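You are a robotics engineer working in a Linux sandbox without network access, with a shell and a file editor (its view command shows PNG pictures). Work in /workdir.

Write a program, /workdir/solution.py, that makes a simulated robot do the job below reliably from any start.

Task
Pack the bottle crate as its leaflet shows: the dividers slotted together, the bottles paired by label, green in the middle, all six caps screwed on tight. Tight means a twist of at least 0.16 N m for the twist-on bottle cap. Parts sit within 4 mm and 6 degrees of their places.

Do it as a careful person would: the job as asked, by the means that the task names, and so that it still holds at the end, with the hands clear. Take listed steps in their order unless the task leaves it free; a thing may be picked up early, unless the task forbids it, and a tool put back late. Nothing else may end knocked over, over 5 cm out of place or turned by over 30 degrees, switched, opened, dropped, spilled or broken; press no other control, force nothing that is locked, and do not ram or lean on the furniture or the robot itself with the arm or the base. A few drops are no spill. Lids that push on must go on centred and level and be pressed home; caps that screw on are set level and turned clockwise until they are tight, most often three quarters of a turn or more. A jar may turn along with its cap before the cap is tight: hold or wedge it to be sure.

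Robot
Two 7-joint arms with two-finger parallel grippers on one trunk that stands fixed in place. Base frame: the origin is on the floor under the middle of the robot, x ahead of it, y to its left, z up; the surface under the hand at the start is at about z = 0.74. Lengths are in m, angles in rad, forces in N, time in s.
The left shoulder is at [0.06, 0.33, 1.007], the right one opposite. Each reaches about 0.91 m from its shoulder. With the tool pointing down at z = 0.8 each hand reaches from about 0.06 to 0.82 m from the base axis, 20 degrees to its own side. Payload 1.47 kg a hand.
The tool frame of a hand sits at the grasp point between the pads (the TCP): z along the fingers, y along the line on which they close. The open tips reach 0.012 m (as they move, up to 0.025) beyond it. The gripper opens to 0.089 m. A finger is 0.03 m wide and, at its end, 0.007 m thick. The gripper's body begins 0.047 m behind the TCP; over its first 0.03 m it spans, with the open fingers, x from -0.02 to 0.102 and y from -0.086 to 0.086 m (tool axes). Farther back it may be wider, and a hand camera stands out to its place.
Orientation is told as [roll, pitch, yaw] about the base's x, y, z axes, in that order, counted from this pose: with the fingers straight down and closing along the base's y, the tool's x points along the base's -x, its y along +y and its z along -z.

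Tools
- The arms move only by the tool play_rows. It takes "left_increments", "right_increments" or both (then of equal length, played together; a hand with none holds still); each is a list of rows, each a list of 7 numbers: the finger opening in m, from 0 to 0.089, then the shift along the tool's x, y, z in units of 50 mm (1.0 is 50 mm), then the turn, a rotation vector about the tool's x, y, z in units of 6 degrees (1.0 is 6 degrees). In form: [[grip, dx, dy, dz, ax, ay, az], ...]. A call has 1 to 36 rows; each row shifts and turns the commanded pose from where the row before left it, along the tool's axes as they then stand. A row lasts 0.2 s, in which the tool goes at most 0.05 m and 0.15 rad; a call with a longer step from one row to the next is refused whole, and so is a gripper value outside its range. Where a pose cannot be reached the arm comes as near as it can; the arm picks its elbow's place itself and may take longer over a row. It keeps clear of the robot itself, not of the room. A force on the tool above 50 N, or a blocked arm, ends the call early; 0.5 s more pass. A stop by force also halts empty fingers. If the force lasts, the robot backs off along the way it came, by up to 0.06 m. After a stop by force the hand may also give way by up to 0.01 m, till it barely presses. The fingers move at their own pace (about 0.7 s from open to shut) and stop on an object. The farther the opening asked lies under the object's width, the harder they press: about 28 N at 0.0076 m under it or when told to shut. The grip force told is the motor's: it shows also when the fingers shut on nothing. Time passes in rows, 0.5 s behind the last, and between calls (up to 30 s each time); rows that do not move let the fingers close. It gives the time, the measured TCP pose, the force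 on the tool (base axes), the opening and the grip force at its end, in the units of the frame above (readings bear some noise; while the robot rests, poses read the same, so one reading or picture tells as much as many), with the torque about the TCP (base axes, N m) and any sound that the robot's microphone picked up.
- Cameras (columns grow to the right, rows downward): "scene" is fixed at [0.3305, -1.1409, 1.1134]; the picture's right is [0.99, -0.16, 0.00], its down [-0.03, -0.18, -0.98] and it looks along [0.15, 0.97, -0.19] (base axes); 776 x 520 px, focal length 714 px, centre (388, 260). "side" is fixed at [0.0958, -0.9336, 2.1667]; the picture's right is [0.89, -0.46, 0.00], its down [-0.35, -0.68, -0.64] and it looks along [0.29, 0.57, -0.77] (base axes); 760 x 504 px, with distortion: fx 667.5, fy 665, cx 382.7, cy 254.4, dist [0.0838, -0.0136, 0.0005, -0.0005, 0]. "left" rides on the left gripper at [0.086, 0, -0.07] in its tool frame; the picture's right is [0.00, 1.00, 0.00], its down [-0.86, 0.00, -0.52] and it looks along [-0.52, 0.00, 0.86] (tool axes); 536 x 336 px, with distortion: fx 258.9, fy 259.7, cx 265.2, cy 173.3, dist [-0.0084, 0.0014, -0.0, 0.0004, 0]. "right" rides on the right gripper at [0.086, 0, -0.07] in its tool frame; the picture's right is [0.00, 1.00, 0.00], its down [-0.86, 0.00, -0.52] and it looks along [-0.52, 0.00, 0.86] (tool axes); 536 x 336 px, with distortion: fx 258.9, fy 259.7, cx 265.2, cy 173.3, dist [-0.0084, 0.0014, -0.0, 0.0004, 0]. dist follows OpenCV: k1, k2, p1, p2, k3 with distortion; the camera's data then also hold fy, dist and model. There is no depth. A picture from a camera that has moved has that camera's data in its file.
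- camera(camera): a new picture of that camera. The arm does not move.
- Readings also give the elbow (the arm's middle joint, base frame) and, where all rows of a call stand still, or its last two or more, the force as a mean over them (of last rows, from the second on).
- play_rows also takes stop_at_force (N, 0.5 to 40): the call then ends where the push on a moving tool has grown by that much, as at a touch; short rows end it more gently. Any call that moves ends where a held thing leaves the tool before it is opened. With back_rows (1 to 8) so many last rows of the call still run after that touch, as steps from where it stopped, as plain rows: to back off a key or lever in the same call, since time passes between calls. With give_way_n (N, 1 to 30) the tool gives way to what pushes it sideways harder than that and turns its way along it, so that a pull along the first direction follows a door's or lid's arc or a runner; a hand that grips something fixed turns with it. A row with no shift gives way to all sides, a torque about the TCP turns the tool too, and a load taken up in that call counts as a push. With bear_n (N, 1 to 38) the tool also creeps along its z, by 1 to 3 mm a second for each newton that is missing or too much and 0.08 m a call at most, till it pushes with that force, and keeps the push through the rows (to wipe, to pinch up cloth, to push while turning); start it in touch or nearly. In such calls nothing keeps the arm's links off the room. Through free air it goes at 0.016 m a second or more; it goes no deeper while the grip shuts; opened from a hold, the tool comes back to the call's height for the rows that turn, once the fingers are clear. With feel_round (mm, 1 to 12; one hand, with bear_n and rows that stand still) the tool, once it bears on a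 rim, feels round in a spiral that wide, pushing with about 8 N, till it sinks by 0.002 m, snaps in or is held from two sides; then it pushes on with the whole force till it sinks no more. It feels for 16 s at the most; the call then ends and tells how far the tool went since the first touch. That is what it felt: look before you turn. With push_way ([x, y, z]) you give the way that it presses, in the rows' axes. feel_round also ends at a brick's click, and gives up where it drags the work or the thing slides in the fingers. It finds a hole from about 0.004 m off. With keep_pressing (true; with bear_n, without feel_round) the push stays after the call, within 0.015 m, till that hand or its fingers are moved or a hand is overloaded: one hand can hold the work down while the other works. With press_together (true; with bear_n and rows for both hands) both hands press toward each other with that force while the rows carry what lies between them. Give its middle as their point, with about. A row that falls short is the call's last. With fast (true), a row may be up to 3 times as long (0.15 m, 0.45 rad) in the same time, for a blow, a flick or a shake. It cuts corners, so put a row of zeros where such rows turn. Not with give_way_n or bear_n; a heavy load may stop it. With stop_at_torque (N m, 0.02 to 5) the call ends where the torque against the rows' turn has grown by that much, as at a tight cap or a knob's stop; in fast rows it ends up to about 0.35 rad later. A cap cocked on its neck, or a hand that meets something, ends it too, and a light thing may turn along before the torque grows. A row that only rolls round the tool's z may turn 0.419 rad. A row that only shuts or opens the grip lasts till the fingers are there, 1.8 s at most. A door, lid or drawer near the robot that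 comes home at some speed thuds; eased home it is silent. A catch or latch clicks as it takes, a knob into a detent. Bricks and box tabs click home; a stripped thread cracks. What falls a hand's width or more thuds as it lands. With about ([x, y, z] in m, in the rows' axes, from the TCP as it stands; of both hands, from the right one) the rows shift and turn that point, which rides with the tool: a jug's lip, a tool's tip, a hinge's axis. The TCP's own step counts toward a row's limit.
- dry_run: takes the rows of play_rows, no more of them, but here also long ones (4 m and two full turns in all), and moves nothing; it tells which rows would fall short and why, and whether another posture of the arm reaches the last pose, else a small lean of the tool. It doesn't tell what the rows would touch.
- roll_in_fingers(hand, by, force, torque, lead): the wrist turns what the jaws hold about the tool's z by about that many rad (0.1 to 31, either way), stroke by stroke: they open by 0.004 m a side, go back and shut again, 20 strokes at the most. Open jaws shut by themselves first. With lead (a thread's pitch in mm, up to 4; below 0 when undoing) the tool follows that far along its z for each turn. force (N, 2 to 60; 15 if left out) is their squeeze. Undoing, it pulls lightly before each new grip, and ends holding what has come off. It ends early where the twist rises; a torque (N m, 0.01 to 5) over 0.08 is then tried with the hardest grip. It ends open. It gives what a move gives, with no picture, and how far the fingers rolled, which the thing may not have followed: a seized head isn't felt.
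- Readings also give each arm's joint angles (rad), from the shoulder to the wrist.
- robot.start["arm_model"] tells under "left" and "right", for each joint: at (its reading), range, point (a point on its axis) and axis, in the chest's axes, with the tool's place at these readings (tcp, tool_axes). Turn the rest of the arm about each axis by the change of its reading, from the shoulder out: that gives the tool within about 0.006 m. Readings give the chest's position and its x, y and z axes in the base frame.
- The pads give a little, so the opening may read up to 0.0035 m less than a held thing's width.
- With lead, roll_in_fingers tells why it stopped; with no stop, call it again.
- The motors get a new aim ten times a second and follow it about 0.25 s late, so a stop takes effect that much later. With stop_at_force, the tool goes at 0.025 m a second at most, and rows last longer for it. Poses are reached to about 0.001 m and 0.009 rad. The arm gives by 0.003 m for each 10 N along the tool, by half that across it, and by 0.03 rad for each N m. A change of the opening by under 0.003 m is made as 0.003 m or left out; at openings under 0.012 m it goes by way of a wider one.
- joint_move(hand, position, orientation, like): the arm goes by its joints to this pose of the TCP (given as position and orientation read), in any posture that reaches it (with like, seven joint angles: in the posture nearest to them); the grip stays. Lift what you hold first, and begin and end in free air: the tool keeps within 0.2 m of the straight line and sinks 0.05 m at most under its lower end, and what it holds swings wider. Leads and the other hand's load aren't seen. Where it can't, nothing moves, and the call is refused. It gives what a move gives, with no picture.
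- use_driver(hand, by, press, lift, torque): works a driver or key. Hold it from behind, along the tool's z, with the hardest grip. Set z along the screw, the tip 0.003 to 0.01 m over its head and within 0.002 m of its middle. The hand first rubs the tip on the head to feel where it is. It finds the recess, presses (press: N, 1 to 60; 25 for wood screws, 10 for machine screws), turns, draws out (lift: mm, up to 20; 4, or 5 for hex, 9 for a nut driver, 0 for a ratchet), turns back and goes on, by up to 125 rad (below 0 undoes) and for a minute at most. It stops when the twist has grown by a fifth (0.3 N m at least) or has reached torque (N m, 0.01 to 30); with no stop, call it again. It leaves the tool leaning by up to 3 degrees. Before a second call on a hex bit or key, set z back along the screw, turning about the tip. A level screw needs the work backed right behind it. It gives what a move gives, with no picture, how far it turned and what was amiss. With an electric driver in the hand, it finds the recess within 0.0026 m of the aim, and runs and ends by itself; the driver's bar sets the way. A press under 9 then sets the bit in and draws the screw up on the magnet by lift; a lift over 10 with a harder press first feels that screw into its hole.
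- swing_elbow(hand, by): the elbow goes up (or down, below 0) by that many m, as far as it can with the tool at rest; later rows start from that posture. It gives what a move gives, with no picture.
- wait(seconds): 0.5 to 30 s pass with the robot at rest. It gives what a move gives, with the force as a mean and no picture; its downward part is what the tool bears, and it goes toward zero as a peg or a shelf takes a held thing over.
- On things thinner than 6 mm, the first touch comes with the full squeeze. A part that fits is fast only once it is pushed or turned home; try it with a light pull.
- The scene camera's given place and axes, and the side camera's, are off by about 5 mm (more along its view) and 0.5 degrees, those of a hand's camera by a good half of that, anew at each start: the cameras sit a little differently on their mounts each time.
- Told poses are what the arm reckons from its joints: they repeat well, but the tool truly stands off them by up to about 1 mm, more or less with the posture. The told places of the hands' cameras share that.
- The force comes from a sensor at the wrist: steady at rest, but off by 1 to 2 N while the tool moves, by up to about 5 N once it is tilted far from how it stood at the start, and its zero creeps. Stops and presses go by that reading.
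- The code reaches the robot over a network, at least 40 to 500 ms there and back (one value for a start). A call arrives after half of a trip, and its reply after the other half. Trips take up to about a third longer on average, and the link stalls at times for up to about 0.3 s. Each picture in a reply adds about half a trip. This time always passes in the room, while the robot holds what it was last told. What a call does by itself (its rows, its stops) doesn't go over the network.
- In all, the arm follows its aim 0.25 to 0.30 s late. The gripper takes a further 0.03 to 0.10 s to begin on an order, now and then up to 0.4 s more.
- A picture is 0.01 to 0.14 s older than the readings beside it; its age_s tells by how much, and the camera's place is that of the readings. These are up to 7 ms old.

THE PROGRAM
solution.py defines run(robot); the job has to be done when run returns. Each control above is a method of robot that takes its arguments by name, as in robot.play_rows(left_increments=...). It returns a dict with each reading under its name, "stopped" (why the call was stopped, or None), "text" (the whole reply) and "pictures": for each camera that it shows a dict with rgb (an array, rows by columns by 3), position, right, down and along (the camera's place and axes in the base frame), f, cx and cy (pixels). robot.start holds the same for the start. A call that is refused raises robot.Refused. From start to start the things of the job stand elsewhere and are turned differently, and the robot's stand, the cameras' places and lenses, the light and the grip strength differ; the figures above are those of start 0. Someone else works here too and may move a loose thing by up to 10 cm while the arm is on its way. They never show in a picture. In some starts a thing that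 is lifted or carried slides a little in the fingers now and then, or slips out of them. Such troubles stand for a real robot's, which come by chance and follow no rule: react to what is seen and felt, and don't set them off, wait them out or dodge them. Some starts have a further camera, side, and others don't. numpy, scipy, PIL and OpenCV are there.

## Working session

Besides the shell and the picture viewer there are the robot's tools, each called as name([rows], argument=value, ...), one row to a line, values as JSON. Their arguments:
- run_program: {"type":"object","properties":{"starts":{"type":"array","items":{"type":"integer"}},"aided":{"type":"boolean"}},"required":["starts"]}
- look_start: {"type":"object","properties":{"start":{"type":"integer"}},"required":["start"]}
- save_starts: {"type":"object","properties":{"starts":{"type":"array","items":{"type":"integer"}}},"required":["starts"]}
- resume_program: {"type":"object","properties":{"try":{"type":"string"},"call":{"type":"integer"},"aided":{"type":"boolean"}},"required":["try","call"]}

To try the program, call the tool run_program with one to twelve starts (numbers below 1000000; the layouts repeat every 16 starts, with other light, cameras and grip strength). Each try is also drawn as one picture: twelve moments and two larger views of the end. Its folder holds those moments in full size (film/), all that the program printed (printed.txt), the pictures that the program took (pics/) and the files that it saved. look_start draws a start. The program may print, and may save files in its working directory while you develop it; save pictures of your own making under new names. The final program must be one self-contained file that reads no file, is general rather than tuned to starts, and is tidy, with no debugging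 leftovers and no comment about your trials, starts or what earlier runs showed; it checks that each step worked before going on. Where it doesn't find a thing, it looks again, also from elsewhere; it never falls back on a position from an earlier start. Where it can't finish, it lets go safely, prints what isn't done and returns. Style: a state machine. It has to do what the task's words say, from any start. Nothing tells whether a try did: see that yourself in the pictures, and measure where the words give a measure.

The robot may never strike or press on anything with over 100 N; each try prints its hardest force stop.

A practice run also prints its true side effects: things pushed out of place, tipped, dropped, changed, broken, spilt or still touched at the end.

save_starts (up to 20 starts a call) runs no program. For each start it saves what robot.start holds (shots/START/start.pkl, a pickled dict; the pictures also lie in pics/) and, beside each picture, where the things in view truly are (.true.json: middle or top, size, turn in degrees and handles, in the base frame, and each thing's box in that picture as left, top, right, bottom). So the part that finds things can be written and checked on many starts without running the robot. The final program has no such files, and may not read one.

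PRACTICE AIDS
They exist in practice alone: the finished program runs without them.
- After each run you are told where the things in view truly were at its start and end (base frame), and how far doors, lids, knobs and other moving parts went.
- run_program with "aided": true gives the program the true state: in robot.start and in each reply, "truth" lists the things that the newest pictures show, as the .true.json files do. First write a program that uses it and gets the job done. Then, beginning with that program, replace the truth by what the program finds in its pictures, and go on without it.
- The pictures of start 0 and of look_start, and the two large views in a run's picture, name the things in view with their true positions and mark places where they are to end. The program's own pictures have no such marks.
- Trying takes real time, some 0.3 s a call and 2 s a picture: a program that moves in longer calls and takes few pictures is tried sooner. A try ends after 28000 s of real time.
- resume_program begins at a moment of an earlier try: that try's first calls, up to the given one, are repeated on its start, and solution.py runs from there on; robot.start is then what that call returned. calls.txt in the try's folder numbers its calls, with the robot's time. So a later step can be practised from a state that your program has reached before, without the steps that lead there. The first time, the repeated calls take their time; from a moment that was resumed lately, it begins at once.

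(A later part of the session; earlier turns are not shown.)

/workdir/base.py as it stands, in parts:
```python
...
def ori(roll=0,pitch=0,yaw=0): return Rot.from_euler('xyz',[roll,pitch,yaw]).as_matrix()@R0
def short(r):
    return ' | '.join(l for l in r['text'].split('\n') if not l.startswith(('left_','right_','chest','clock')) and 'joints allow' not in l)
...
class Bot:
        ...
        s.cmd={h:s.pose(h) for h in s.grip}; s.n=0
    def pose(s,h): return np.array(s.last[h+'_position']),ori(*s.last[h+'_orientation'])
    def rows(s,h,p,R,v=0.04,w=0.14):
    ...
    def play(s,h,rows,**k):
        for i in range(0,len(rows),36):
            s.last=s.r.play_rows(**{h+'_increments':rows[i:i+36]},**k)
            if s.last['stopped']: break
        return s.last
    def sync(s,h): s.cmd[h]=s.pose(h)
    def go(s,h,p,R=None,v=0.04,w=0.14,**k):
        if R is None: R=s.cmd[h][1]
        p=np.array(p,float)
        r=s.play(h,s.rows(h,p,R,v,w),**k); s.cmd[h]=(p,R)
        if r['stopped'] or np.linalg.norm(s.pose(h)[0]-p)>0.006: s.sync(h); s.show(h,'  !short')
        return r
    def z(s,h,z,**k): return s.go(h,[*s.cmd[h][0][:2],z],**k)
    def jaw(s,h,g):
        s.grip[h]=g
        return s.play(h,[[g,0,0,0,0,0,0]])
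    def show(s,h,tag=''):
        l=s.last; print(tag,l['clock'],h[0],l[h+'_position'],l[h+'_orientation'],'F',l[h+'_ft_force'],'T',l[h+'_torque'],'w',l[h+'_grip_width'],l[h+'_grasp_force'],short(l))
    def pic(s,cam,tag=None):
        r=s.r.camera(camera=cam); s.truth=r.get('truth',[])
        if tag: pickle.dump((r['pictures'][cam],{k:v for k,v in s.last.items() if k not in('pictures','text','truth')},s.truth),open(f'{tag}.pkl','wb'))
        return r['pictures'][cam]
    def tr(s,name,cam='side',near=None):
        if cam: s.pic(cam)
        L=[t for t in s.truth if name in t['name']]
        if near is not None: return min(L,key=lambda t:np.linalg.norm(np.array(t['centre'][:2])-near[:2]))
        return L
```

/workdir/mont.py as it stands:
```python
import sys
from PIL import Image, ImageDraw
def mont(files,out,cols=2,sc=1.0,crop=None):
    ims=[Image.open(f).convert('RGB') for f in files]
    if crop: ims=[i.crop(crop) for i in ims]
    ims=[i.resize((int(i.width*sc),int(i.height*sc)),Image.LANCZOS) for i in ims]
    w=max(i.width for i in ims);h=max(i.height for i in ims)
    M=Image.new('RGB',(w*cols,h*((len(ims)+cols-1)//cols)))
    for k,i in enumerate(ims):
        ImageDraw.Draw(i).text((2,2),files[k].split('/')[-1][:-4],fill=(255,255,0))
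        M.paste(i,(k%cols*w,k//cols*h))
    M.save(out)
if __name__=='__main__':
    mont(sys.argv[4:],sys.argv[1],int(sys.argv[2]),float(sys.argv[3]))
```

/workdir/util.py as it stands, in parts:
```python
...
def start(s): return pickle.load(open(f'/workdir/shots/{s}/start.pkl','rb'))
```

resume_program(try="005_start4", call=173, aided=true)

```text
start 4: the program ran to its end; ended at 356 s after 117 calls; force stops 0; side effects: none; picture: runs/009_start4/film.png
truly, at the start (base frame, m): bottle crate middle [0.537, 0.0, 0.777], turned -96.0 degrees; long divider middle [0.645, -0.298, 0.779], turned -88.0 degrees; short divider middle [0.561, -0.301, 0.779], turned -88.0 degrees; short divider middle [0.603, -0.299, 0.779], turned -88.0 degrees; ripe mango bottle middle [0.627, 0.187, 0.814], turned -64.0 degrees; ripe mango bottle middle [0.432, 0.377, 0.814], turned 8.0 degrees; green mango bottle middle [0.367, 0.13, 0.814], turned -2.0 degrees; green mango bottle middle [0.741, 0.326, 0.814], turned 8.0 degrees; mango milk bottle middle [0.545, 0.287, 0.814], turned -176.0 degrees; mango milk bottle middle [0.465, 0.164, 0.814], turned -155.0 degrees; twist-on bottle cap middle [0.361, -0.024, 0.748], turned 110.0 degrees; twist-on bottle cap middle [0.376, -0.249, 0.748], turned -18.0 degrees; twist-on bottle cap middle [0.355, -0.361, 0.748], turned -68.0 degrees; twist-on bottle cap middle [0.563, -0.177, 0.748], turned 1.0 degrees; twist-on bottle cap middle [0.487, -0.245, 0.748], turned -21.0 degrees; twist-on bottle cap middle [0.42, -0.365, 0.748], turned -172.0 degrees
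truly, at the end (base frame, m): bottle crate middle [0.47, -0.029, 0.777], turned -91.0 degrees; long divider middle [0.471, -0.029, 0.779], turned -91.0 degrees; short divider middle [0.471, -0.06, 0.779], turned -1.0 degrees; short divider middle [0.471, 0.002, 0.779], turned 0.0 degrees; ripe mango bottle middle [0.501, -0.094, 0.822], turned -144.0 degrees; ripe mango bottle middle [0.44, -0.091, 0.822], turned -80.0 degrees; green mango bottle middle [0.501, -0.027, 0.822], turned -88.0 degrees; green mango bottle middle [0.439, -0.028, 0.822], turned 7.0 degrees; mango milk bottle middle [0.44, 0.033, 0.822], turned -176.0 degrees; mango milk bottle middle [0.503, 0.033, 0.822], turned -156.0 degrees; twist-on bottle cap middle [0.361, -0.024, 0.748], turned 110.0 degrees; twist-on bottle cap middle [0.501, -0.094, 0.891], turned 100.0 degrees; twist-on bottle cap middle [0.355, -0.361, 0.748], turned -68.0 degrees; twist-on bottle cap middle [0.501, -0.027, 0.892], turned 120.0 degrees; twist-on bottle cap middle [0.44, -0.091, 0.892], turned 90.0 degrees; twist-on bottle cap middle [0.42, -0.365, 0.748], turned -172.0 degrees
504, -0.094, 0.823] -127.0 2 rel 161.0 
 F [0.6 1.4 0. ] T [ 0.11 -0.03  0.02] twist 0.03 lean 4.5 [0.504, -0.095, 0.823] -136.0 2 rel 161.0 
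 F [1.2 1.1 1.7] T [ 0.11 -0.17  0.01] twist 0.03 lean 4.3 [0.504, -0.095, 0.823] -145.0 3 rel 160.0 
back F [ 0.7  0.9 -2.2] T [ 0.07 -0.07  0.02] twist 0.02 lean 0.3 [0.502, -0.094, 0.822] -144.0 1 rel 161.0 
off F [ 0.4  0.  -0.2] T [0.02 0.07 0.  ] twist 0.00 lean 0.3 [0.501, -0.094, 0.822] -144.0 0 rel 161.0 
  !short 328.8 r [0.5028, -0.0278, 0.9118] [0.005, -0.002, 0.001] F [0.1, 1.8, 1.0] T [-0.16, -0.05, -0.01] w 0.0402 28.0 stopped in row 9 (right hand): the force on the tool changed by as much as was asked; the commanded pose now lies on the row's line, as far along as the tool got
set F [0.4 1.  0.5] T [-0.04  0.    0.  ] twist 0.00 lean 0.3 [0.503, -0.028, 0.822] -2.0 0 rel 0.0 stopped in row 9 (right hand): the force on the tool changed
run F [ 0.7 -0.5  4.2] T [-0.09  0.02  0.04] twist 0.04 lean 0.1 [0.503, -0.029, 0.822] -41.0 0 rel 142.0 
mid F [ 1.1 -0.2  2.8] T [-0.07 -0.05 -0.02] twist -0.02 lean 0.1 [0.503, -0.029, 0.822] -41.0 0 rel 142.0 
  !short 334.9 r [0.5073, -0.0279, 0.9105] [0.005, -0.059, 3.142] F [-1.4, 1.1, 3.9] T [-0.19, -0.02, 0.01] w 0.0402 28.1 stopped in row 7 (right hand): the force on the tool changed by as much as was asked; the commanded pose now lies on the row's line, as far along as the tool got
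wedge F [-1.1  0.3  3.4] T [-0.07  0.03  0.02] twist 0.02 lean 3.4 [0.505, -0.029, 0.823] -40.0 2 rel 142.0 stopped in row 7 (right hand): the force on the tool changed
 F [-0.6  0.6  3.3] T [0.07 0.03 0.03] twist 0.03 lean 3.8 [0.505, -0.028, 0.823] -43.0 2 rel 148.0 
 F [-0.7  2.2  2.7] T [ 0.29 -0.04  0.07] twist 0.09 lean 3.8 [0.505, -0.028, 0.823] -45.0 2 rel 155.0 
 F [-0.1  1.5  0.1] T [ 0.13 -0.12  0.03] twist 0.04 lean 3.7 [0.505, -0.029, 0.823] -53.0 2 rel 156.0 
 F [-0.3  2.4  2.1] T [ 0.27 -0.15  0.05] twist 0.07 lean 3.7 [0.504, -0.028, 0.823] -62.0 2 rel 156.0 
 F [-0.3 -0.1  3. ] T [ 0.02 -0.09  0.  ] twist 0.00 lean 3.7 [0.504, -0.031, 0.823] -70.0 2 rel 157.0 
 F [0.  1.5 2.3] T [ 0.22 -0.13  0.03] twist 0.04 lean 3.5 [0.504, -0.028, 0.823] -79.0 2 rel 157.0 
 F [0.7 1.9 2.6] T [ 0.22 -0.2   0.05] twist 0.06 lean 3.3 [0.504, -0.028, 0.823] -88.0 3 rel 157.0 
back F [-0.1  1.6  1.1] T [0.05 0.03 0.02] twist 0.02 lean 0.7 [0.501, -0.028, 0.822] -88.0 1 rel 157.0 
off F [0.  0.1 0.1] T [-0.02  0.    0.  ] twist -0.00 lean 0.5 [0.501, -0.027, 0.822] -88.0 0 rel 157.0
```

```bash
cd /workdir; grep -v short runs/009*/printed.txt | head -20
```

```text
set F [ 1.  -0.5  0.2] T [0.02 0.09 0.03] twist 0.03 lean 0.1 [0.443, -0.092, 0.822] 8.0 0 rel 0.0 stopped in row 8 (right hand): the force on the tool changed
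run F [1.  0.4 3.1] T [0.01 0.02 0.03] twist 0.03 lean 0.3 [0.441, -0.092, 0.822] -17.0 0 rel 155.0 
mid F [2.  1.1 1.8] T [ 0.2  -0.08 -0.03] twist -0.03 lean 0.2 [0.44, -0.092, 0.822] -17.0 1 rel 155.0 
wedge F [ 0.3 -0.2  1. ] T [0.03 0.14 0.01] twist 0.01 lean 6.9 [0.434, -0.093, 0.824] -18.0 7 rel 154.0 stopped in row 13 (right hand): the force on the tool change
 F [ 0.2 -1.4  0. ] T [-0.11  0.13  0.01] twist 0.02 lean 7.0 [0.434, -0.094, 0.824] -25.0 6 rel 156.0 
 F [ 0.4 -1.3 -0.5] T [-0.2   0.19  0.  ] twist 0.03 lean 7.0 [0.434, -0.093, 0.824] -34.0 6 rel 157.0 
 F [-0.5 -1.9 -0.1] T [-0.27  0.22  0.01] twist 0.05 lean 7.1 [0.434, -0.093, 0.824] -43.0 6 rel 157.0 
 F [-0.4 -0.6 -0.1] T [-0.12  0.17  0.  ] twist 0.02 lean 7.1 [0.434, -0.092, 0.824] -53.0 6 rel 156.0 
 F [ 0.  -0.8 -0.3] T [-0.13  0.2  -0.01] twist 0.01 lean 7.1 [0.434, -0.092, 0.824] -61.0 7 rel 157.0 
 F [-0.4 -0.9 -0.3] T [-0.1  0.2  0. ] twist 0.01 lean 6.8 [0.434, -0.092, 0.824] -70.0 6 rel 157.0 
 F [-0.5  0.  -0.4] T [-0.16  0.25 -0.01] twist 0.01 lean 6.8 [0.434, -0.093, 0.824] -79.0 7 rel 157.0 
back F [-0.2 -0.4 -2.5] T [-0.14  0.08  0.02] twist 0.02 lean 0.4 [0.44, -0.091, 0.822] -80.0 0 rel 156.0 
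off F [ 0.2 -0.1 -0.5] T [0.02 0.03 0.  ] twist -0.00 lean 0.4 [0.44, -0.091, 0.822] -80.0 0 rel 156.0 
set F [0.8 0.3 0.2] T [-0.01 -0.02  0.  ] twist 0.00 lean 0.2 [0.503, -0.093, 0.822] -64.0 0 rel 0.0 stopped in row 9 (right hand): the force on the tool changed
run F [1.  0.  3.5] T [-0.1   0.1   0.03] twist 0.03 lean 0.3 [0.504, -0.093, 0.822] -106.0 0 rel 138.0 
mid F [ 2.  -0.7  2.5] T [-0.09 -0.04  0.01] twist 0.01 lean 0.0 [0.504, -0.093, 0.822] -105.0 0 rel 139.0 
wedge F [ 0.  -1.6  1.4] T [-0.36  0.05  0.  ] twist -0.02 lean 3.7 [0.504, -0.095, 0.823] -103.0 2 rel 141.0 stopped in row 8 (right hand): the force on the tool changed
 F [-1.  -0.7  2.7] T [-0.28  0.1  -0.02] twist -0.04 lean 4.3 [0.504, -0.095, 0.823] -104.0 2 rel 149.0 
 F [-2.4  0.6  0.8] T [-0.22  0.12  0.09] twist 0.07 lean 4.6 [0.504, -0.094, 0.823] -106.0 2 rel 156.0 
 F [-2.4  1.4  1.7] T [0.1  0.06 0.07] twist 0.07 lean 4.8 [0.504, -0.093, 0.823] -111.0 2 rel 159.0 
```

```bash
cd /workdir
cat > capt.py <<'E'
def run(robot):
    b=Bot(robot); h='right'
    def fetch(near,cell,yaw=0.0):
        d=np.array(near); b.grip[h]=0.06; R=ori(0,0,yaw)
        b.z(h,0.95); b.go(h,[*d,0.95],R); b.z(h,0.80); b.z(h,0.767,stop_at_force=5); b.jaw(h,0); b.z(h,0.95)
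        g=np.array(cell); b.go(h,[*g,0.95]); t=b.tr('mango',h,near=g); g=np.array(t['centre'][:2])
        b.go(h,[*g,0.93]); b.play(h,[[0.0]*7]*4); b.f0=np.array(b.last[h+'_ft_force']); b.t0=np.array(b.last[h+'_torque']); b.z(h,0.90,stop_at_force=4,v=0.003); b.rel0=None; rep(g,'set'); return g
    def rep(g,tag=''):
        t=b.tr('cap',h,near=g); s=b.tr('mango',None,near=g); rel=t['yaw']-s['yaw']
        if b.rel0 is None: b.rel0=rel
        p,R=b.pose(h); T=np.array(b.last[h+'_torque'])-b.t0
        print(tag,'F',np.round(b.last[h+'_ft_force']-b.f0,1),'T',np.round(T,2),'twist %.2f'%(-T@R[:,2]),'lean %.1f'%np.degrees(np.arccos(-R[2,2])),s['centre'],s['yaw'],s['tilt'],'rel',(b.rel0-rel)%360,short(b.last)[:90])
E
cat base.py capt.py > solution.py; cat >> solution.py <<'E'
    for cap,cell,d in (((.487,-.245),(.4395,-.092),(-.707,-.707)),((.376,-.249),(.5025,-.092),(.707,-.707))):
        g=fetch(cap,cell)
        b.play(h,[[0,0,0,0,0,0,3]]*10,bear_n=5); rep(g,'run'); b.sync(h)
        yaw=b.last[h+'_orientation'][2]
        p=np.array([*cell,b.cmd[h][0][2]+0.006]); R=ori(0,0,yaw); b.go(h,p,R); rep(g,'mid')
        d=np.array([*d,0]); piv=np.array([*cell,0.783])+0.027*d
        Q=Rot.from_rotvec(np.cross([0,0,1],d)*np.radians(8)).as_matrix()
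        b.go(h,piv+Q@(p-piv),Q@R,v=0.003); rep(g,'lean')
        for i in range(6):
            b.play(h,[[0.0,0,0,0,0,0,0.5*(i>0)]]*3+[[0.0]*7]*3,bear_n=5,push_way=[float(x) for x in b.pose(h)[1].T@d],keep_pressing=True); rep(g)
        b.sync(h); b.go(h,p,ori(0,0,b.last[h+'_orientation'][2]),v=0.004); b.z(h,p[2]-0.005,v=0.002); rep(g,'back')
        b.jaw(h,0.05); b.z(h,0.95); rep(g,'off')
        b.play(h,[[0.05,0,0,0,0,0,-3]]*13); b.sync(h)
    g=fetch((.563,-.177),(.44,.034),yaw=0.5)
    b.play(h,[[0,0,0,0,0,0,3]]*10,bear_n=5); rep(g,'run'); b.sync(h)
    b.jaw(h,0.05); b.play(h,[[0.05,0,0,0,0,0,3]]*5); b.sync(h)
    L='left'; RH=np.array([[0,-1,0],[0,0,-1],[1,0,0.]])
    b.jaw(L,0.058); b.go(L,[0.44,0.25,0.95],ori(0,0,1.57)); b.go(L,[g[0],0.15,0.866],RH); b.show(L); print(b.last['left_joint angles'])
    b.go(L,[g[0],g[1]+0.012,0.866],RH,stop_at_force=5); b.show(L); b.jaw(L,0); b.show(L); b.jaw(h,0); b.pic('scene'); b.pic('side')
    for i in range(8):
        b.play(h,[[0.0,0,0,0,0,0,0.5]]*3+[[0.0]*7]*3); rep(g)
    b.show(L)
E
```

```text
(no output)
```

resume_program(try="005_start4", call=173, aided=true)

```text
start 4: the program ran to its end; ended at 366 s after 114 calls; force stops 0; side effects: bc bottle5 is still touched; picture: runs/010_start4/film.png
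truly, at the start (base frame, m): bottle crate middle [0.537, 0.0, 0.777], turned -96.0 degrees; long divider middle [0.645, -0.298, 0.779], turned -88.0 degrees; short divider middle [0.561, -0.301, 0.779], turned -88.0 degrees; short divider middle [0.603, -0.299, 0.779], turned -88.0 degrees; ripe mango bottle middle [0.627, 0.187, 0.814], turned -64.0 degrees; ripe mango bottle middle [0.432, 0.377, 0.814], turned 8.0 degrees; green mango bottle middle [0.367, 0.13, 0.814], turned -2.0 degrees; green mango bottle middle [0.741, 0.326, 0.814], turned 8.0 degrees; mango milk bottle middle [0.545, 0.287, 0.814], turned -176.0 degrees; mango milk bottle middle [0.465, 0.164, 0.814], turned -155.0 degrees; twist-on bottle cap middle [0.361, -0.024, 0.748], turned 110.0 degrees; twist-on bottle cap middle [0.376, -0.249, 0.748], turned -18.0 degrees; twist-on bottle cap middle [0.355, -0.361, 0.748], turned -68.0 degrees; twist-on bottle cap middle [0.563, -0.177, 0.748], turned 1.0 degrees; twist-on bottle cap middle [0.487, -0.245, 0.748], turned -21.0 degrees; twist-on bottle cap middle [0.42, -0.365, 0.748], turned -172.0 degrees
truly, at the end (base frame, m): bottle crate middle [0.471, -0.03, 0.777], turned -90.0 degrees; long divider middle [0.47, -0.03, 0.779], turned -90.0 degrees; short divider middle [0.47, -0.06, 0.779], turned 0.0 degrees; short divider middle [0.471, 0.001, 0.779], turned 0.0 degrees; ripe mango bottle middle [0.499, -0.089, 0.822], turned -118.0 degrees; ripe mango bottle middle [0.439, -0.094, 0.822], turned -57.0 degrees; green mango bottle middle [0.503, -0.03, 0.822], turned -2.0 degrees; green mango bottle middle [0.44, -0.029, 0.822], turned 7.0 degrees; mango milk bottle middle [0.44, 0.034, 0.822], turned -179.0 degrees; mango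 milk bottle middle [0.5, 0.029, 0.822], turned -143.0 degrees; twist-on bottle cap middle [0.361, -0.024, 0.748], turned 110.0 degrees; twist-on bottle cap middle [0.499, -0.089, 0.891], turned 117.0 degrees; twist-on bottle cap middle [0.355, -0.361, 0.748], turned -68.0 degrees; twist-on bottle cap middle [0.563, -0.177, 0.748], turned 1.0 degrees; twist-on bottle cap middle [0.439, -0.094, 0.891], turned 109.0 degrees; twist-on bottle cap middle [0.42, -0.365, 0.748], turned -172.0 degrees
] -118.0 11 rel 171.0 
back F [ 0.  -0.2 -2.4] T [-0.01 -0.02 -0.01] twist -0.01 lean 0.1 [0.502, -0.091, 0.823] -118.0 3 rel 171.0 
off F [-0.2 -0.3  0. ] T [ 0.05 -0.03 -0.01] twist -0.01 lean 0.1 [0.499, -0.089, 0.822] -118.0 0 rel 171.0 
  !short 320.2 r [0.5634, -0.1789, 0.7856] [0.0, 0.0, 0.496] F [-0.5, 0.1, 1.1] T [-0.06, -0.05, 0.02] w 0.0601 0.0 stopped in row 1 (right hand): the force on the tool changed by as much as was asked; the commanded pose now lies on the row's line, as far along as the tool got
  !short 329.5 r [0.4399, 0.0328, 0.9206] [-0.002, 0.003, 0.497] F [-0.3, 0.7, 1.4] T [-0.16, -0.04, -0.01] w 0.0 21.5 stopped in row 6 (right hand): the force on the tool changed by as much as was asked; the commanded pose now lies on the row's line, as far along as the tool got
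set F [ 0.1 -0.3  0.7] T [-0.01  0.02  0.  ] twist 0.00 lean 0.2 [0.44, 0.032, 0.822] -176.0 0 rel 0.0 stopped in row 6 (right hand): the force on the tool changed by as much as was asked; the 
run F [-0.2  1.   3.3] T [ 0.08 -0.02  0.01] twist 0.01 lean 0.3 [0.44, 0.033, 0.822] -179.0 0 rel 357.0 
 342.3 l [0.4408, 0.1493, 0.8659] [-1.356, 1.569, 0.211] F [0.3, 0.0, 0.0] T [-0.01, 0.04, 0.0] w 0.0577 0.0 
[0.166, 0.525, -0.36, 2.33, 1.478, 1.784, -2.854]
 347.2 l [0.4397, 0.0444, 0.8661] [-0.637, 1.571, 0.932] F [-0.9, 0.8, 0.0] T [-0.06, 0.03, 0.08] w 0.0573 0.0 
 348.7 l [0.4395, 0.0442, 0.8662] [-1.693, 1.565, -0.125] F [-1.6, 1.0, 2.6] T [-0.05, -0.01, 0.05] w 0.0495 28.1 
 F [0.3 0.4 0.7] T [-0.01 -0.01 -0.01] twist -0.01 lean 0.4 [0.44, 0.033, 0.822] -179.0 0 rel 357.0 stopped in row 3 (right hand): the held thing left the tool; the commanded pose is now the
 F [-1.   0.1  2.5] T [0.01 0.05 0.01] twist 0.01 lean 0.4 [0.44, 0.034, 0.822] -179.0 0 rel 357.0 
 F [-1.2  0.5  2.6] T [0.04 0.04 0.03] twist 0.03 lean 0.6 [0.44, 0.033, 0.822] -179.0 1 rel 357.0 
 F [-0.4  0.   2.8] T [0.06 0.03 0.01] twist 0.01 lean 0.5 [0.44, 0.034, 0.822] -179.0 1 rel 357.0 
 F [-0.8  0.6  2.3] T [ 0.03 -0.01  0.02] twist 0.02 lean 0.4 [0.44, 0.034, 0.822] -179.0 1 rel 357.0 
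 F [-1.   0.2  2.5] T [ 0.04 -0.02  0.02] twist 0.02 lean 0.6 [0.44, 0.034, 0.822] -179.0 1 rel 357.0 
 F [-1.2  0.3  2.8] T [ 0.04 -0.02  0.03] twist 0.03 lean 0.3 [0.44, 0.034, 0.822] -179.0 1 rel 357.0 
 F [-0.8  0.4  3.2] T [0.03 0.01 0.03] twist 0.03 lean 0.6 [0.44, 0.034, 0.822] -179.0 1 rel 357.0 
 365.3 l [0.4396, 0.0446, 0.8659] [-0.86, 1.571, 0.707] F [0.0, 1.1, -0.2] T [-0.05, 0.13, 0.02] w 0.0499 28.1
```

```bash
cd /workdir; grep -v short runs/010*/printed.txt | head -26; ls runs/010*/pics/*s*e.png
```

```text
set F [0.2 0.2 0.6] T [ 0.   -0.05  0.01] twist 0.01 lean 0.0 [0.442, -0.092, 0.822] 7.0 0 rel 0.0 stopped in row 9 (right hand): the force on the tool changed by as much as was asked; the 
run F [ 1.  -1.4  4. ] T [-0.05  0.04  0.03] twist 0.03 lean 0.2 [0.442, -0.092, 0.822] -29.0 0 rel 144.0 
mid F [-0.2  0.  -4. ] T [ 0.   -0.03 -0.01] twist -0.01 lean 0.4 [0.438, -0.092, 0.824] -29.0 0 rel 144.0 
lean F [ 0.2 -0.1 -4. ] T [ 0.01 -0.06 -0.03] twist -0.02 lean 8.0 [0.435, -0.096, 0.83] -29.0 8 rel 145.0 
 F [ 1.8  3.  -4.6] T [ 0.29 -0.08 -0.01] twist -0.03 lean 8.7 [0.434, -0.097, 0.831] -30.0 10 rel 144.0 
 F [ 2.6  3.9 -3.5] T [ 0.34 -0.14  0.  ] twist -0.02 lean 9.0 [0.434, -0.097, 0.831] -35.0 11 rel 148.0 
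 F [ 2.6  4.4 -3.2] T [ 0.42 -0.08  0.12] twist 0.08 lean 8.9 [0.434, -0.097, 0.832] -36.0 11 rel 156.0 
 F [ 2.6  3.5 -2.2] T [ 0.29 -0.12  0.12] twist 0.10 lean 8.8 [0.434, -0.097, 0.832] -39.0 11 rel 161.0 
 F [ 3.8  3.8 -2.8] T [ 0.32 -0.28  0.05] twist 0.05 lean 9.0 [0.433, -0.097, 0.832] -48.0 11 rel 162.0 
 F [ 3.2  2.6 -2.5] T [ 0.24 -0.26 -0.02] twist -0.02 lean 9.1 [0.433, -0.098, 0.832] -56.0 11 rel 163.0 
back F [-0.2  0.3 -0.9] T [-0.01  0.01 -0.01] twist -0.01 lean 1.3 [0.438, -0.094, 0.822] -57.0 0 rel 163.0 
off F [ 0.  -0.1 -0.4] T [ 0.    0.   -0.01] twist -0.01 lean 1.2 [0.438, -0.094, 0.822] -57.0 0 rel 163.0 
set F [-0.4 -0.3  0.5] T [ 0.03 -0.02 -0.01] twist -0.01 lean 0.1 [0.502, -0.094, 0.822] -65.0 0 rel 0.0 stopped in row 9 (right hand): the force on the tool changed by as much as was asked; the 
run F [ 0.9 -0.3  3.2] T [0.   0.07 0.01] twist 0.01 lean 0.2 [0.504, -0.094, 0.822] -97.0 0 rel 148.0 
mid F [ 0.1 -0.5 -3.7] T [ 0.08  0.02 -0.01] twist -0.01 lean 0.5 [0.501, -0.093, 0.824] -97.0 1 rel 147.0 
lean F [-0.4  0.  -4.2] T [-0.06  0.02  0.  ] twist -0.01 lean 7.9 [0.506, -0.097, 0.829] -97.0 8 rel 147.0 
 F [-1.7  2.1 -3.1] T [ 0.23  0.13 -0.02] twist -0.01 lean 8.4 [0.506, -0.097, 0.83] -97.0 10 rel 147.0 
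 F [-1.6  2.6 -3.1] T [0.24 0.07 0.02] twist 0.04 lean 8.4 [0.507, -0.098, 0.83] -103.0 10 rel 150.0 
 F [-2.8  2.5 -3. ] T [0.32 0.04 0.04] twist 0.07 lean 8.2 [0.507, -0.098, 0.83] -103.0 11 rel 159.0 
 F [-3.3  2.9 -2.8] T [ 0.34 -0.07  0.07] twist 0.11 lean 8.3 [0.507, -0.098, 0.83] -105.0 11 rel 166.0 
 F [-3.8  1.8 -2.2] T [0.23 0.   0.07] twist 0.09 lean 8.1 [0.506, -0.098, 0.831] -109.0 11 rel 171.0 
 F [-3.6  1.9 -1.3] T [0.17 0.07 0.03] twist 0.04 lean 8.0 [0.507, -0.098, 0.83] -118.0 11 rel 171.0 
back F [ 0.  -0.2 -2.4] T [-0.01 -0.02 -0.01] twist -0.01 lean 0.1 [0.502, -0.091, 0.823] -118.0 3 rel 171.0 
off F [-0.2 -0.3  0. ] T [ 0.05 -0.03 -0.01] twist -0.01 lean 0.1 [0.499, -0.089, 0.822] -118.0 0 rel 171.0 
set F [ 0.1 -0.3  0.7] T [-0.01  0.02  0.  ] twist 0.00 lean 0.2 [0.44, 0.032, 0.822] -176.0 0 rel 0.0 stopped in row 6 (right hand): the force on the tool changed by as much as was asked; the 
run F [-0.2  1.   3.3] T [ 0.08 -0.02  0.01] twist 0.01 lean 0.3 [0.44, 0.033, 0.822] -179.0 0 rel 357.0 
runs/010_start4/pics/208_scene.png
runs/010_start4/pics/312_scene.png
runs/010_start4/pics/313_side.png
```

```bash
cd /workdir; python3 -c "
from mont import *
mont(['runs/010_start4/pics/312_scene.png'],'pics/a.png',1,2.5,(200,100,600,430))
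mont(['runs/010_start4/pics/313_side.png'],'pics/b.png',1,1.3)
mont(['pics/a.png','pics/b.png'],'pics/a.png',2,1)"
```

```text
(no output)
```

View /workdir/pics/a.png

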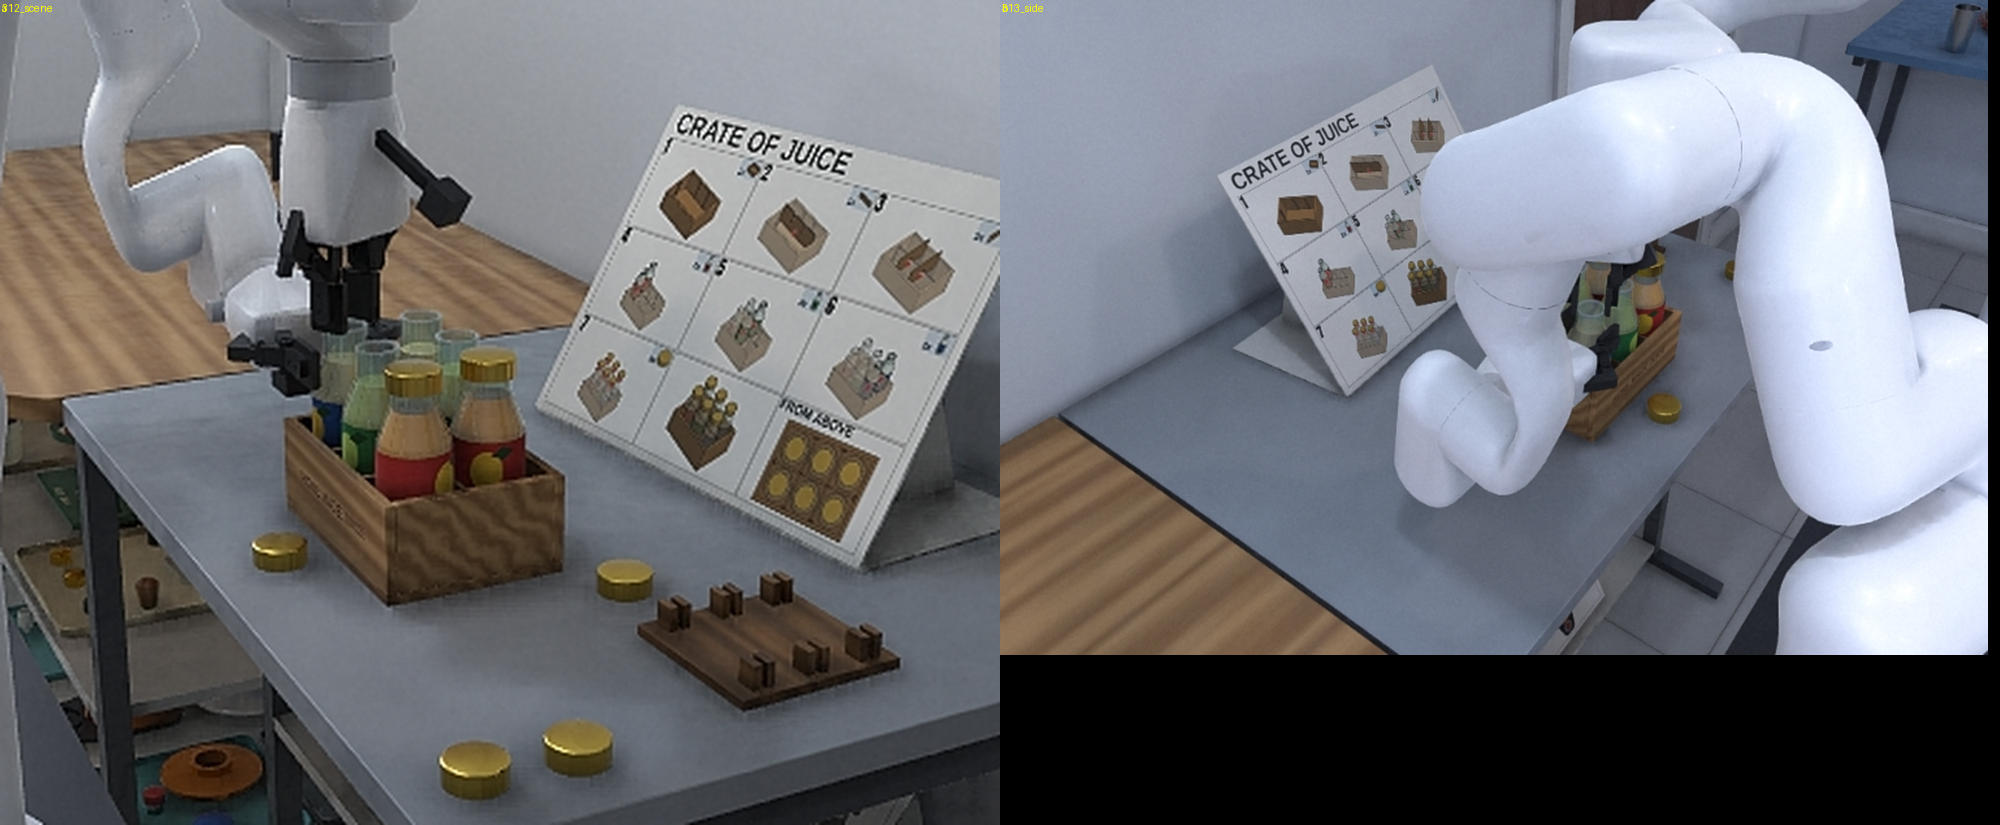

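```bash
cd /workdir; cat > kin.py <<'E'
import numpy as np
from scipy.spatial.transform import Rotation as Rot
def fk(m,q):
    R=np.eye(3); t=np.zeros(3); pts=[]; ax=[]
    for i in range(7):
        p=np.array(m['point'][i]); pts.append(R@p+t+[0,0,1.007]); ax.append(R@m['axis'][i])
        Q=Rot.from_rotvec(np.array(m['axis'][i])*(q[i]-m['at'][i])).as_matrix()
        t=t+R@(p-Q@p); R=R@Q
    return np.array(pts),R@m['tcp']+t+[0,0,1.007],R@np.array(m['tool_axes']).T,np.array(ax)
E
python3 -c "
from kin import *; from util import *
np.set_printoptions(precision=3,suppress=True)
print(fk(start(4)['arm_model']['left'],[0.166, 0.525, -0.36, 2.33, 1.478, 1.784, -2.854])[:3])
for s in range(16): d=start(s); print(d['left_joint angles'],d['right_joint angles'])"
cat base.py capt.py > solution.py; cat >> solution.py <<'E'
    g=fetch((.487,-.245),(.44,.034),yaw=0.5)
    b.play(h,[[0,0,0,0,0,0,3]]*10,bear_n=5); rep(g,'run'); b.sync(h)
    b.jaw(h,0.05); b.play(h,[[0.05,0,0,0,0,0,3]]*4); b.sync(h)
    L='left'; RH=np.array([[0,-1,0],[0,0,-1],[1,0,0.]])
    b.jaw(L,0.055); b.go(L,[0.44,0.25,0.95],ori(0,0,1.57)); b.go(L,[g[0],0.15,0.867],RH); b.show(L); print(b.last['left_joint angles']); b.pic(L)
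    b.go(L,[g[0],g[1]+0.014,0.867],RH,stop_at_force=5); b.show(L); b.jaw(L,0); b.show(L); b.jaw(h,0); b.pic('scene'); b.pic(L)
    for i in range(9):
        b.play(h,[[0.0,0,0,0,0,0,0.5]]*3+[[0.0]*7]*3); rep(g); print('     left T',b.last['left_torque'])
    b.show(L)
    for i in range(4):
        b.play(h,[[0.0,0,0,0,0,0,-0.3]]*3+[[0.0]*7]*3); rep(g,'undo')
E
```

```text
(array([[0.06 , 0.33 , 1.007],
       [0.06 , 0.33 , 1.007],
       [0.205, 0.306, 1.261],
       [0.25 , 0.317, 1.236],
       [0.42 , 0.396, 0.939],
       [0.42 , 0.396, 0.939],
       [0.441, 0.299, 0.866]]), array([0.441, 0.15 , 0.866]), array([[-0.004, -1.   , -0.003],
       [-0.001,  0.003, -1.   ],
       [ 1.   , -0.004, -0.001]]))
[1.319, -0.51, -0.979, 2.149, -0.433, 1.319, -2.621] [1.442, -0.415, -0.89, 2.159, -0.335, 1.271, -2.443]
[0.7, -0.199, -0.229, 2.075, -0.047, 1.26, -2.651] [1.388, -0.569, -0.789, 2.063, -0.394, 1.506, -2.431]
[0.925, -0.494, -0.305, 2.108, -0.141, 1.508, -2.48] [1.412, -0.518, -0.855, 2.169, -0.394, 1.346, -2.424]
[0.693, -0.243, -0.243, 2.096, -0.061, 1.283, -2.667] [1.417, -0.55, -0.838, 2.131, -0.405, 1.41, -2.416]
[0.419, 0.061, 0.211, 1.862, -0.014, 1.218, -2.506] [1.236, -0.592, -0.941, 2.241, -0.485, 1.309, -2.623]
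[1.065, -0.382, -0.384, 2.089, -0.143, 1.412, -2.416] [-1.131, -0.689, 0.841, 2.175, 0.497, 1.48, 2.674]
[0.693, -0.199, -0.23, 2.14, -0.047, 1.194, -2.656] [1.695, -0.759, -1.007, 1.979, -0.621, 1.62, -2.335]
[0.663, -0.374, -0.284, 2.22, -0.106, 1.285, -2.714] [0.965, -0.171, -0.445, 1.986, -0.075, 1.311, -2.595]
[0.691, -0.248, -0.246, 2.108, -0.061, 1.274, -2.669] [1.367, -0.602, -0.773, 2.084, -0.408, 1.518, -2.431]
[1.103, -0.709, -0.616, 2.173, -0.386, 1.578, -2.534] [0.817, -0.161, -0.305, 1.944, -0.049, 1.349, -2.616]
[1.367, -0.593, -0.778, 2.091, -0.405, 1.503, -2.431] [0.468, -0.065, 0.073, 1.943, 0.005, 1.264, -2.604]
[1.019, -0.384, -0.539, 2.066, -0.195, 1.41, -2.599] [0.525, -0.103, -0.007, 1.916, 0.0, 1.328, -2.623]
[0.585, -0.209, 0.082, 1.972, 0.017, 1.377, -2.48] [1.497, -0.82, -0.942, 2.145, -0.634, 1.562, -2.389]
[0.391, 0.079, 0.243, 1.92, -0.021, 1.147, -2.501] [-1.129, -0.672, 0.892, 2.185, 0.51, 1.438, 2.709]
[0.906, -0.147, -0.386, 2.0, -0.056, 1.276, -2.602] [1.093, -0.578, -0.428, 2.119, -0.227, 1.56, -2.41]
[1.082, -0.396, -0.74, 1.934, -0.262, 1.508, -2.742] [-1.054, 0.637, 1.552, 1.752, -0.646, 1.414, -2.532]
```

resume_program(try="005_start4", call=173, aided=true)

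```text
start 4: the program ran to its end; ended at 290 s after 51 calls; force stops 0; side effects: bc bottle5 is still touched; bc cap5 is still touched; picture: runs/011_start4/film.png
truly, at the start (base frame, m): bottle crate middle [0.537, 0.0, 0.777], turned -96.0 degrees; long divider middle [0.645, -0.298, 0.779], turned -88.0 degrees; short divider middle [0.561, -0.301, 0.779], turned -88.0 degrees; short divider middle [0.603, -0.299, 0.779], turned -88.0 degrees; ripe mango bottle middle [0.627, 0.187, 0.814], turned -64.0 degrees; ripe mango bottle middle [0.432, 0.377, 0.814], turned 8.0 degrees; green mango bottle middle [0.367, 0.13, 0.814], turned -2.0 degrees; green mango bottle middle [0.741, 0.326, 0.814], turned 8.0 degrees; mango milk bottle middle [0.545, 0.287, 0.814], turned -176.0 degrees; mango milk bottle middle [0.465, 0.164, 0.814], turned -155.0 degrees; twist-on bottle cap middle [0.361, -0.024, 0.748], turned 110.0 degrees; twist-on bottle cap middle [0.376, -0.249, 0.748], turned -18.0 degrees; twist-on bottle cap middle [0.355, -0.361, 0.748], turned -68.0 degrees; twist-on bottle cap middle [0.563, -0.177, 0.748], turned 1.0 degrees; twist-on bottle cap middle [0.487, -0.245, 0.748], turned -21.0 degrees; twist-on bottle cap middle [0.42, -0.365, 0.748], turned -172.0 degrees
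truly, at the end (base frame, m): bottle crate middle [0.471, -0.029, 0.777], turned -90.0 degrees; long divider middle [0.471, -0.03, 0.779], turned -90.0 degrees; short divider middle [0.471, -0.06, 0.779], turned 0.0 degrees; short divider middle [0.471, 0.002, 0.779], turned 0.0 degrees; ripe mango bottle middle [0.503, -0.092, 0.822], turned -64.0 degrees; ripe mango bottle middle [0.441, -0.092, 0.822], turned 8.0 degrees; green mango bottle middle [0.503, -0.029, 0.822], turned -2.0 degrees; green mango bottle middle [0.44, -0.028, 0.822], turned 8.0 degrees; mango milk bottle middle [0.44, 0.03, 0.823], turned 159.0 degrees; mango milk bottle middle [0.503, 0.034, 0.822], turned -155.0 degrees; twist-on bottle cap middle [0.361, -0.024, 0.748], turned 110.0 degrees; twist-on bottle cap middle [0.376, -0.249, 0.748], turned -18.0 degrees; twist-on bottle cap middle [0.355, -0.361, 0.748], turned -68.0 degrees; twist-on bottle cap middle [0.563, -0.177, 0.748], turned 1.0 degrees; twist-on bottle cap middle [0.44, 0.029, 0.892], turned 152.0 degrees; twist-on bottle cap middle [0.42, -0.365, 0.748], turned -172.0 degrees
ed by as much as was asked; the 
run F [ 1.7 -0.5  3.3] T [-0.13 -0.1   0.08] twist 0.08 lean 0.3 [0.443, 0.033, 0.822] 160.0 0 rel 156.0 
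 257.1 l [0.4405, 0.1495, 0.8669] [-0.443, 1.571, 1.126] F [0.0, 0.1, -0.3] T [-0.04, 0.03, 0.05] w 0.0542 0.1 
[0.168, 0.52, -0.363, 2.334, 1.48, 1.784, -2.85]
 262.0 l [0.4402, 0.0477, 0.8674] [-1.005, 1.569, 0.567] F [0.5, 1.3, 0.7] T [-0.04, -0.01, 0.06] w 0.055 0.5 
 263.5 l [0.4403, 0.0465, 0.8684] [-1.367, 1.565, 0.208] F [1.6, 1.0, 2.8] T [-0.01, -0.01, 0.05] w 0.0488 28.0 
 F [-2.1 -1.2  0.4] T [0.03 0.08 0.19] twist 0.19 lean 0.1 [0.442, 0.033, 0.822] 159.0 1 rel 165.0 
     left T [0.03, 0.2, -0.13]
 F [-1.9 -2.3  0.4] T [-0.02  0.1   0.29] twist 0.29 lean 0.5 [0.442, 0.033, 0.822] 158.0 1 rel 173.0 
     left T [-0.08, 0.18, -0.2]
 F [-1.3 -1.7  0. ] T [ 0.04 -0.02  0.27] twist 0.27 lean 0.1 [0.441, 0.033, 0.822] 158.0 1 rel 180.0 
     left T [-0.03, 0.2, -0.18]
 F [-1.7 -1.2 -0.1] T [0.   0.1  0.44] twist 0.44 lean 0.2 [0.441, 0.032, 0.822] 158.0 1 rel 180.0 
     left T [0.01, 0.18, -0.38]
 F [-1.7 -1.2 -0.1] T [-0.04 -0.01  0.36] twist 0.36 lean 0.2 [0.441, 0.032, 0.822] 158.0 1 rel 180.0 
     left T [-0.02, 0.24, -0.29]
 F [-2.7 -0.2  0.1] T [0.05 0.04 0.52] twist 0.52 lean 0.0 [0.441, 0.032, 0.822] 158.0 1 rel 180.0 
     left T [-0.03, 0.16, -0.42]
 F [-1.2 -0.3  0.2] T [-0.05 -0.07  0.28] twist 0.28 lean 0.2 [0.441, 0.032, 0.822] 158.0 1 rel 180.0 
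     left T [-0.04, 0.19, -0.19]
 F [-0.6  0.6 -0.4] T [0.   0.   0.46] twist 0.46 lean 0.1 [0.441, 0.031, 0.822] 158.0 1 rel 180.0 
     left T [-0.04, 0.05, -0.37]
 F [-0.7  1.8 -0.1] T [0.02 0.   0.4 ] twist 0.40 lean 0.2 [0.44, 0.03, 0.823] 158.0 1 rel 180.0 right hand out of reach, approached as far as the arm can: row 2 (row 2: joint 1, 7 at its
     left T [0.0, 0.11, -0.32]
 282.2 l [0.4398, 0.045, 0.8684] [-2.187, 1.571, -0.625] F [1.5, -0.8, 3.1] T [0.0, 0.11, -0.32] w 0.0484 27.7 right hand out of reach, approached as far as the arm can: row 2 (row 2: joint 1, 7 at its end (1 is at the shoulder); short by 0.002 m and 0.052 rad)
undo F [-1.6  2.4  0. ] T [-0.05  0.04 -0.3 ] twist -0.30 lean 0.6 [0.44, 0.03, 0.823] 159.0 1 rel 177.0 
undo F [-1.8  2.4 -0.2] T [ 0.02  0.1  -0.27] twist -0.27 lean 0.5 [0.44, 0.03, 0.823] 159.0 1 rel 172.0 
undo F [-2.3  2.8 -0.2] T [-0.03  0.06 -0.17] twist -0.17 lean 0.5 [0.44, 0.03, 0.823] 159.0 2 rel 167.0 
undo F [-2.8  2.5 -0.2] T [-0.03  0.18 -0.15] twist -0.15 lean 0.4 [0.44, 0.03, 0.823] 159.0 2 rel 161.0
```

```bash
cd /workdir; grep -v short runs/011*/printed.txt | head -8; ls runs/011*/pics/*[et].png | grep -v right
```

```text
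set F [ 1.  -0.4  0.2] T [0.   0.01 0.  ] twist -0.00 lean 0.2 [0.442, 0.032, 0.822] -176.0 0 rel 0.0 stopped in row 9 (right hand): the force on the tool changed by as much as was asked; the 
run F [ 1.7 -0.5  3.3] T [-0.13 -0.1   0.08] twist 0.08 lean 0.3 [0.443, 0.033, 0.822] 160.0 0 rel 156.0 
 257.1 l [0.4405, 0.1495, 0.8669] [-0.443, 1.571, 1.126] F [0.0, 0.1, -0.3] T [-0.04, 0.03, 0.05] w 0.0542 0.1 
[0.168, 0.52, -0.363, 2.334, 1.48, 1.784, -2.85]
 262.0 l [0.4402, 0.0477, 0.8674] [-1.005, 1.569, 0.567] F [0.5, 1.3, 0.7] T [-0.04, -0.01, 0.06] w 0.055 0.5 
 263.5 l [0.4403, 0.0465, 0.8684] [-1.367, 1.565, 0.208] F [1.6, 1.0, 2.8] T [-0.01, -0.01, 0.05] w 0.0488 28.0 
 F [-2.1 -1.2  0.4] T [0.03 0.08 0.19] twist 0.19 lean 0.1 [0.442, 0.033, 0.822] 159.0 1 rel 165.0 
     left T [0.03, 0.2, -0.13]
runs/011_start4/pics/208_scene.png
runs/011_start4/pics/230_left.png
runs/011_start4/pics/234_scene.png
runs/011_start4/pics/235_left.png
```

```bash
cd /workdir; df -h . | tail -1
cat > meas.py <<'E'
import json,numpy as np,cv2
def load(p):
    d=json.load(open(p+'.json')); d['rgb']=cv2.imread(p+'.png'); return d
def proj(d,X):
    c=(X-d['position'])@np.array([d['right'],d['down'],d['along']]).T
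    return c[...,:2]/c[...,2:]*[d['f'],d.get('fy',d['f'])]+[d['cx'],d['cy']]
def plane(d,o,u,v,ur,vr,s=5,tick=10):
    U,V=np.meshgrid(np.arange(ur[0]*s,ur[1]*s)/s,np.arange(vr[0]*s,vr[1]*s)/s)
    X=np.array(o)+U[...,None]*np.array(u)/1e3+V[...,None]*np.array(v)/1e3
    m=proj(d,X).astype(np.float32); im=cv2.remap(d['rgb'],m[...,0],m[...,1],cv2.INTER_CUBIC)
    for a in range(ur[0],ur[1],tick):
        cv2.putText(im,str(a),((a-ur[0])*s,10),0,0.35,(0,255,255))
        for b in range(vr[0],vr[1],tick): cv2.circle(im,((a-ur[0])*s,(b-vr[0])*s),1,(255,0,255),-1)
    for b in range(vr[0],vr[1],tick): cv2.putText(im,str(b),(0,(b-vr[0])*s),0,0.35,(0,255,255))
    return im
if __name__=='__main__':
    P='runs/002_start0/pics/'
    cv2.imwrite('pics/a1.png',plane(load(P+'031_left'),[.497,.335,.74],[0,1,0],[0,0,-1],(-40,40),(-170,20)))
    a=np.radians(-81)
    cv2.imwrite('pics/a2.png',plane(load('runs/004_start4/pics/043_right'),[.599,-.2995,.748],[np.cos(.035),np.sin(.035),0],[np.sin(.035),-np.cos(.035),0],(-80,80),(-80,80),4))
    cv2.imwrite('pics/a3.png',plane(load('shots/6/pics/000_scene'),[.435,.313,.74],[.98,-.195,0],[0,0,-1],(-50,50),(-170,20)))
E
python3 meas.py; python3 -c "
from PIL import Image
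M=Image.new('RGB',(1700,1250))
M.paste(Image.open('pics/a1.png'),(0,0));M.paste(Image.open('pics/a3.png'),(400,0));M.paste(Image.open('pics/a2.png'),(900,0))
M.paste(Image.open('runs/011_start4/pics/230_left.png').resize((804,504),Image.LANCZOS),(900,650));M.paste(Image.open('runs/011_start4/pics/235_left.png'),(0,930))
M.save('pics/a.png')"
```

```text
/dev/vda        252G  1.6G   80G   2% /
```

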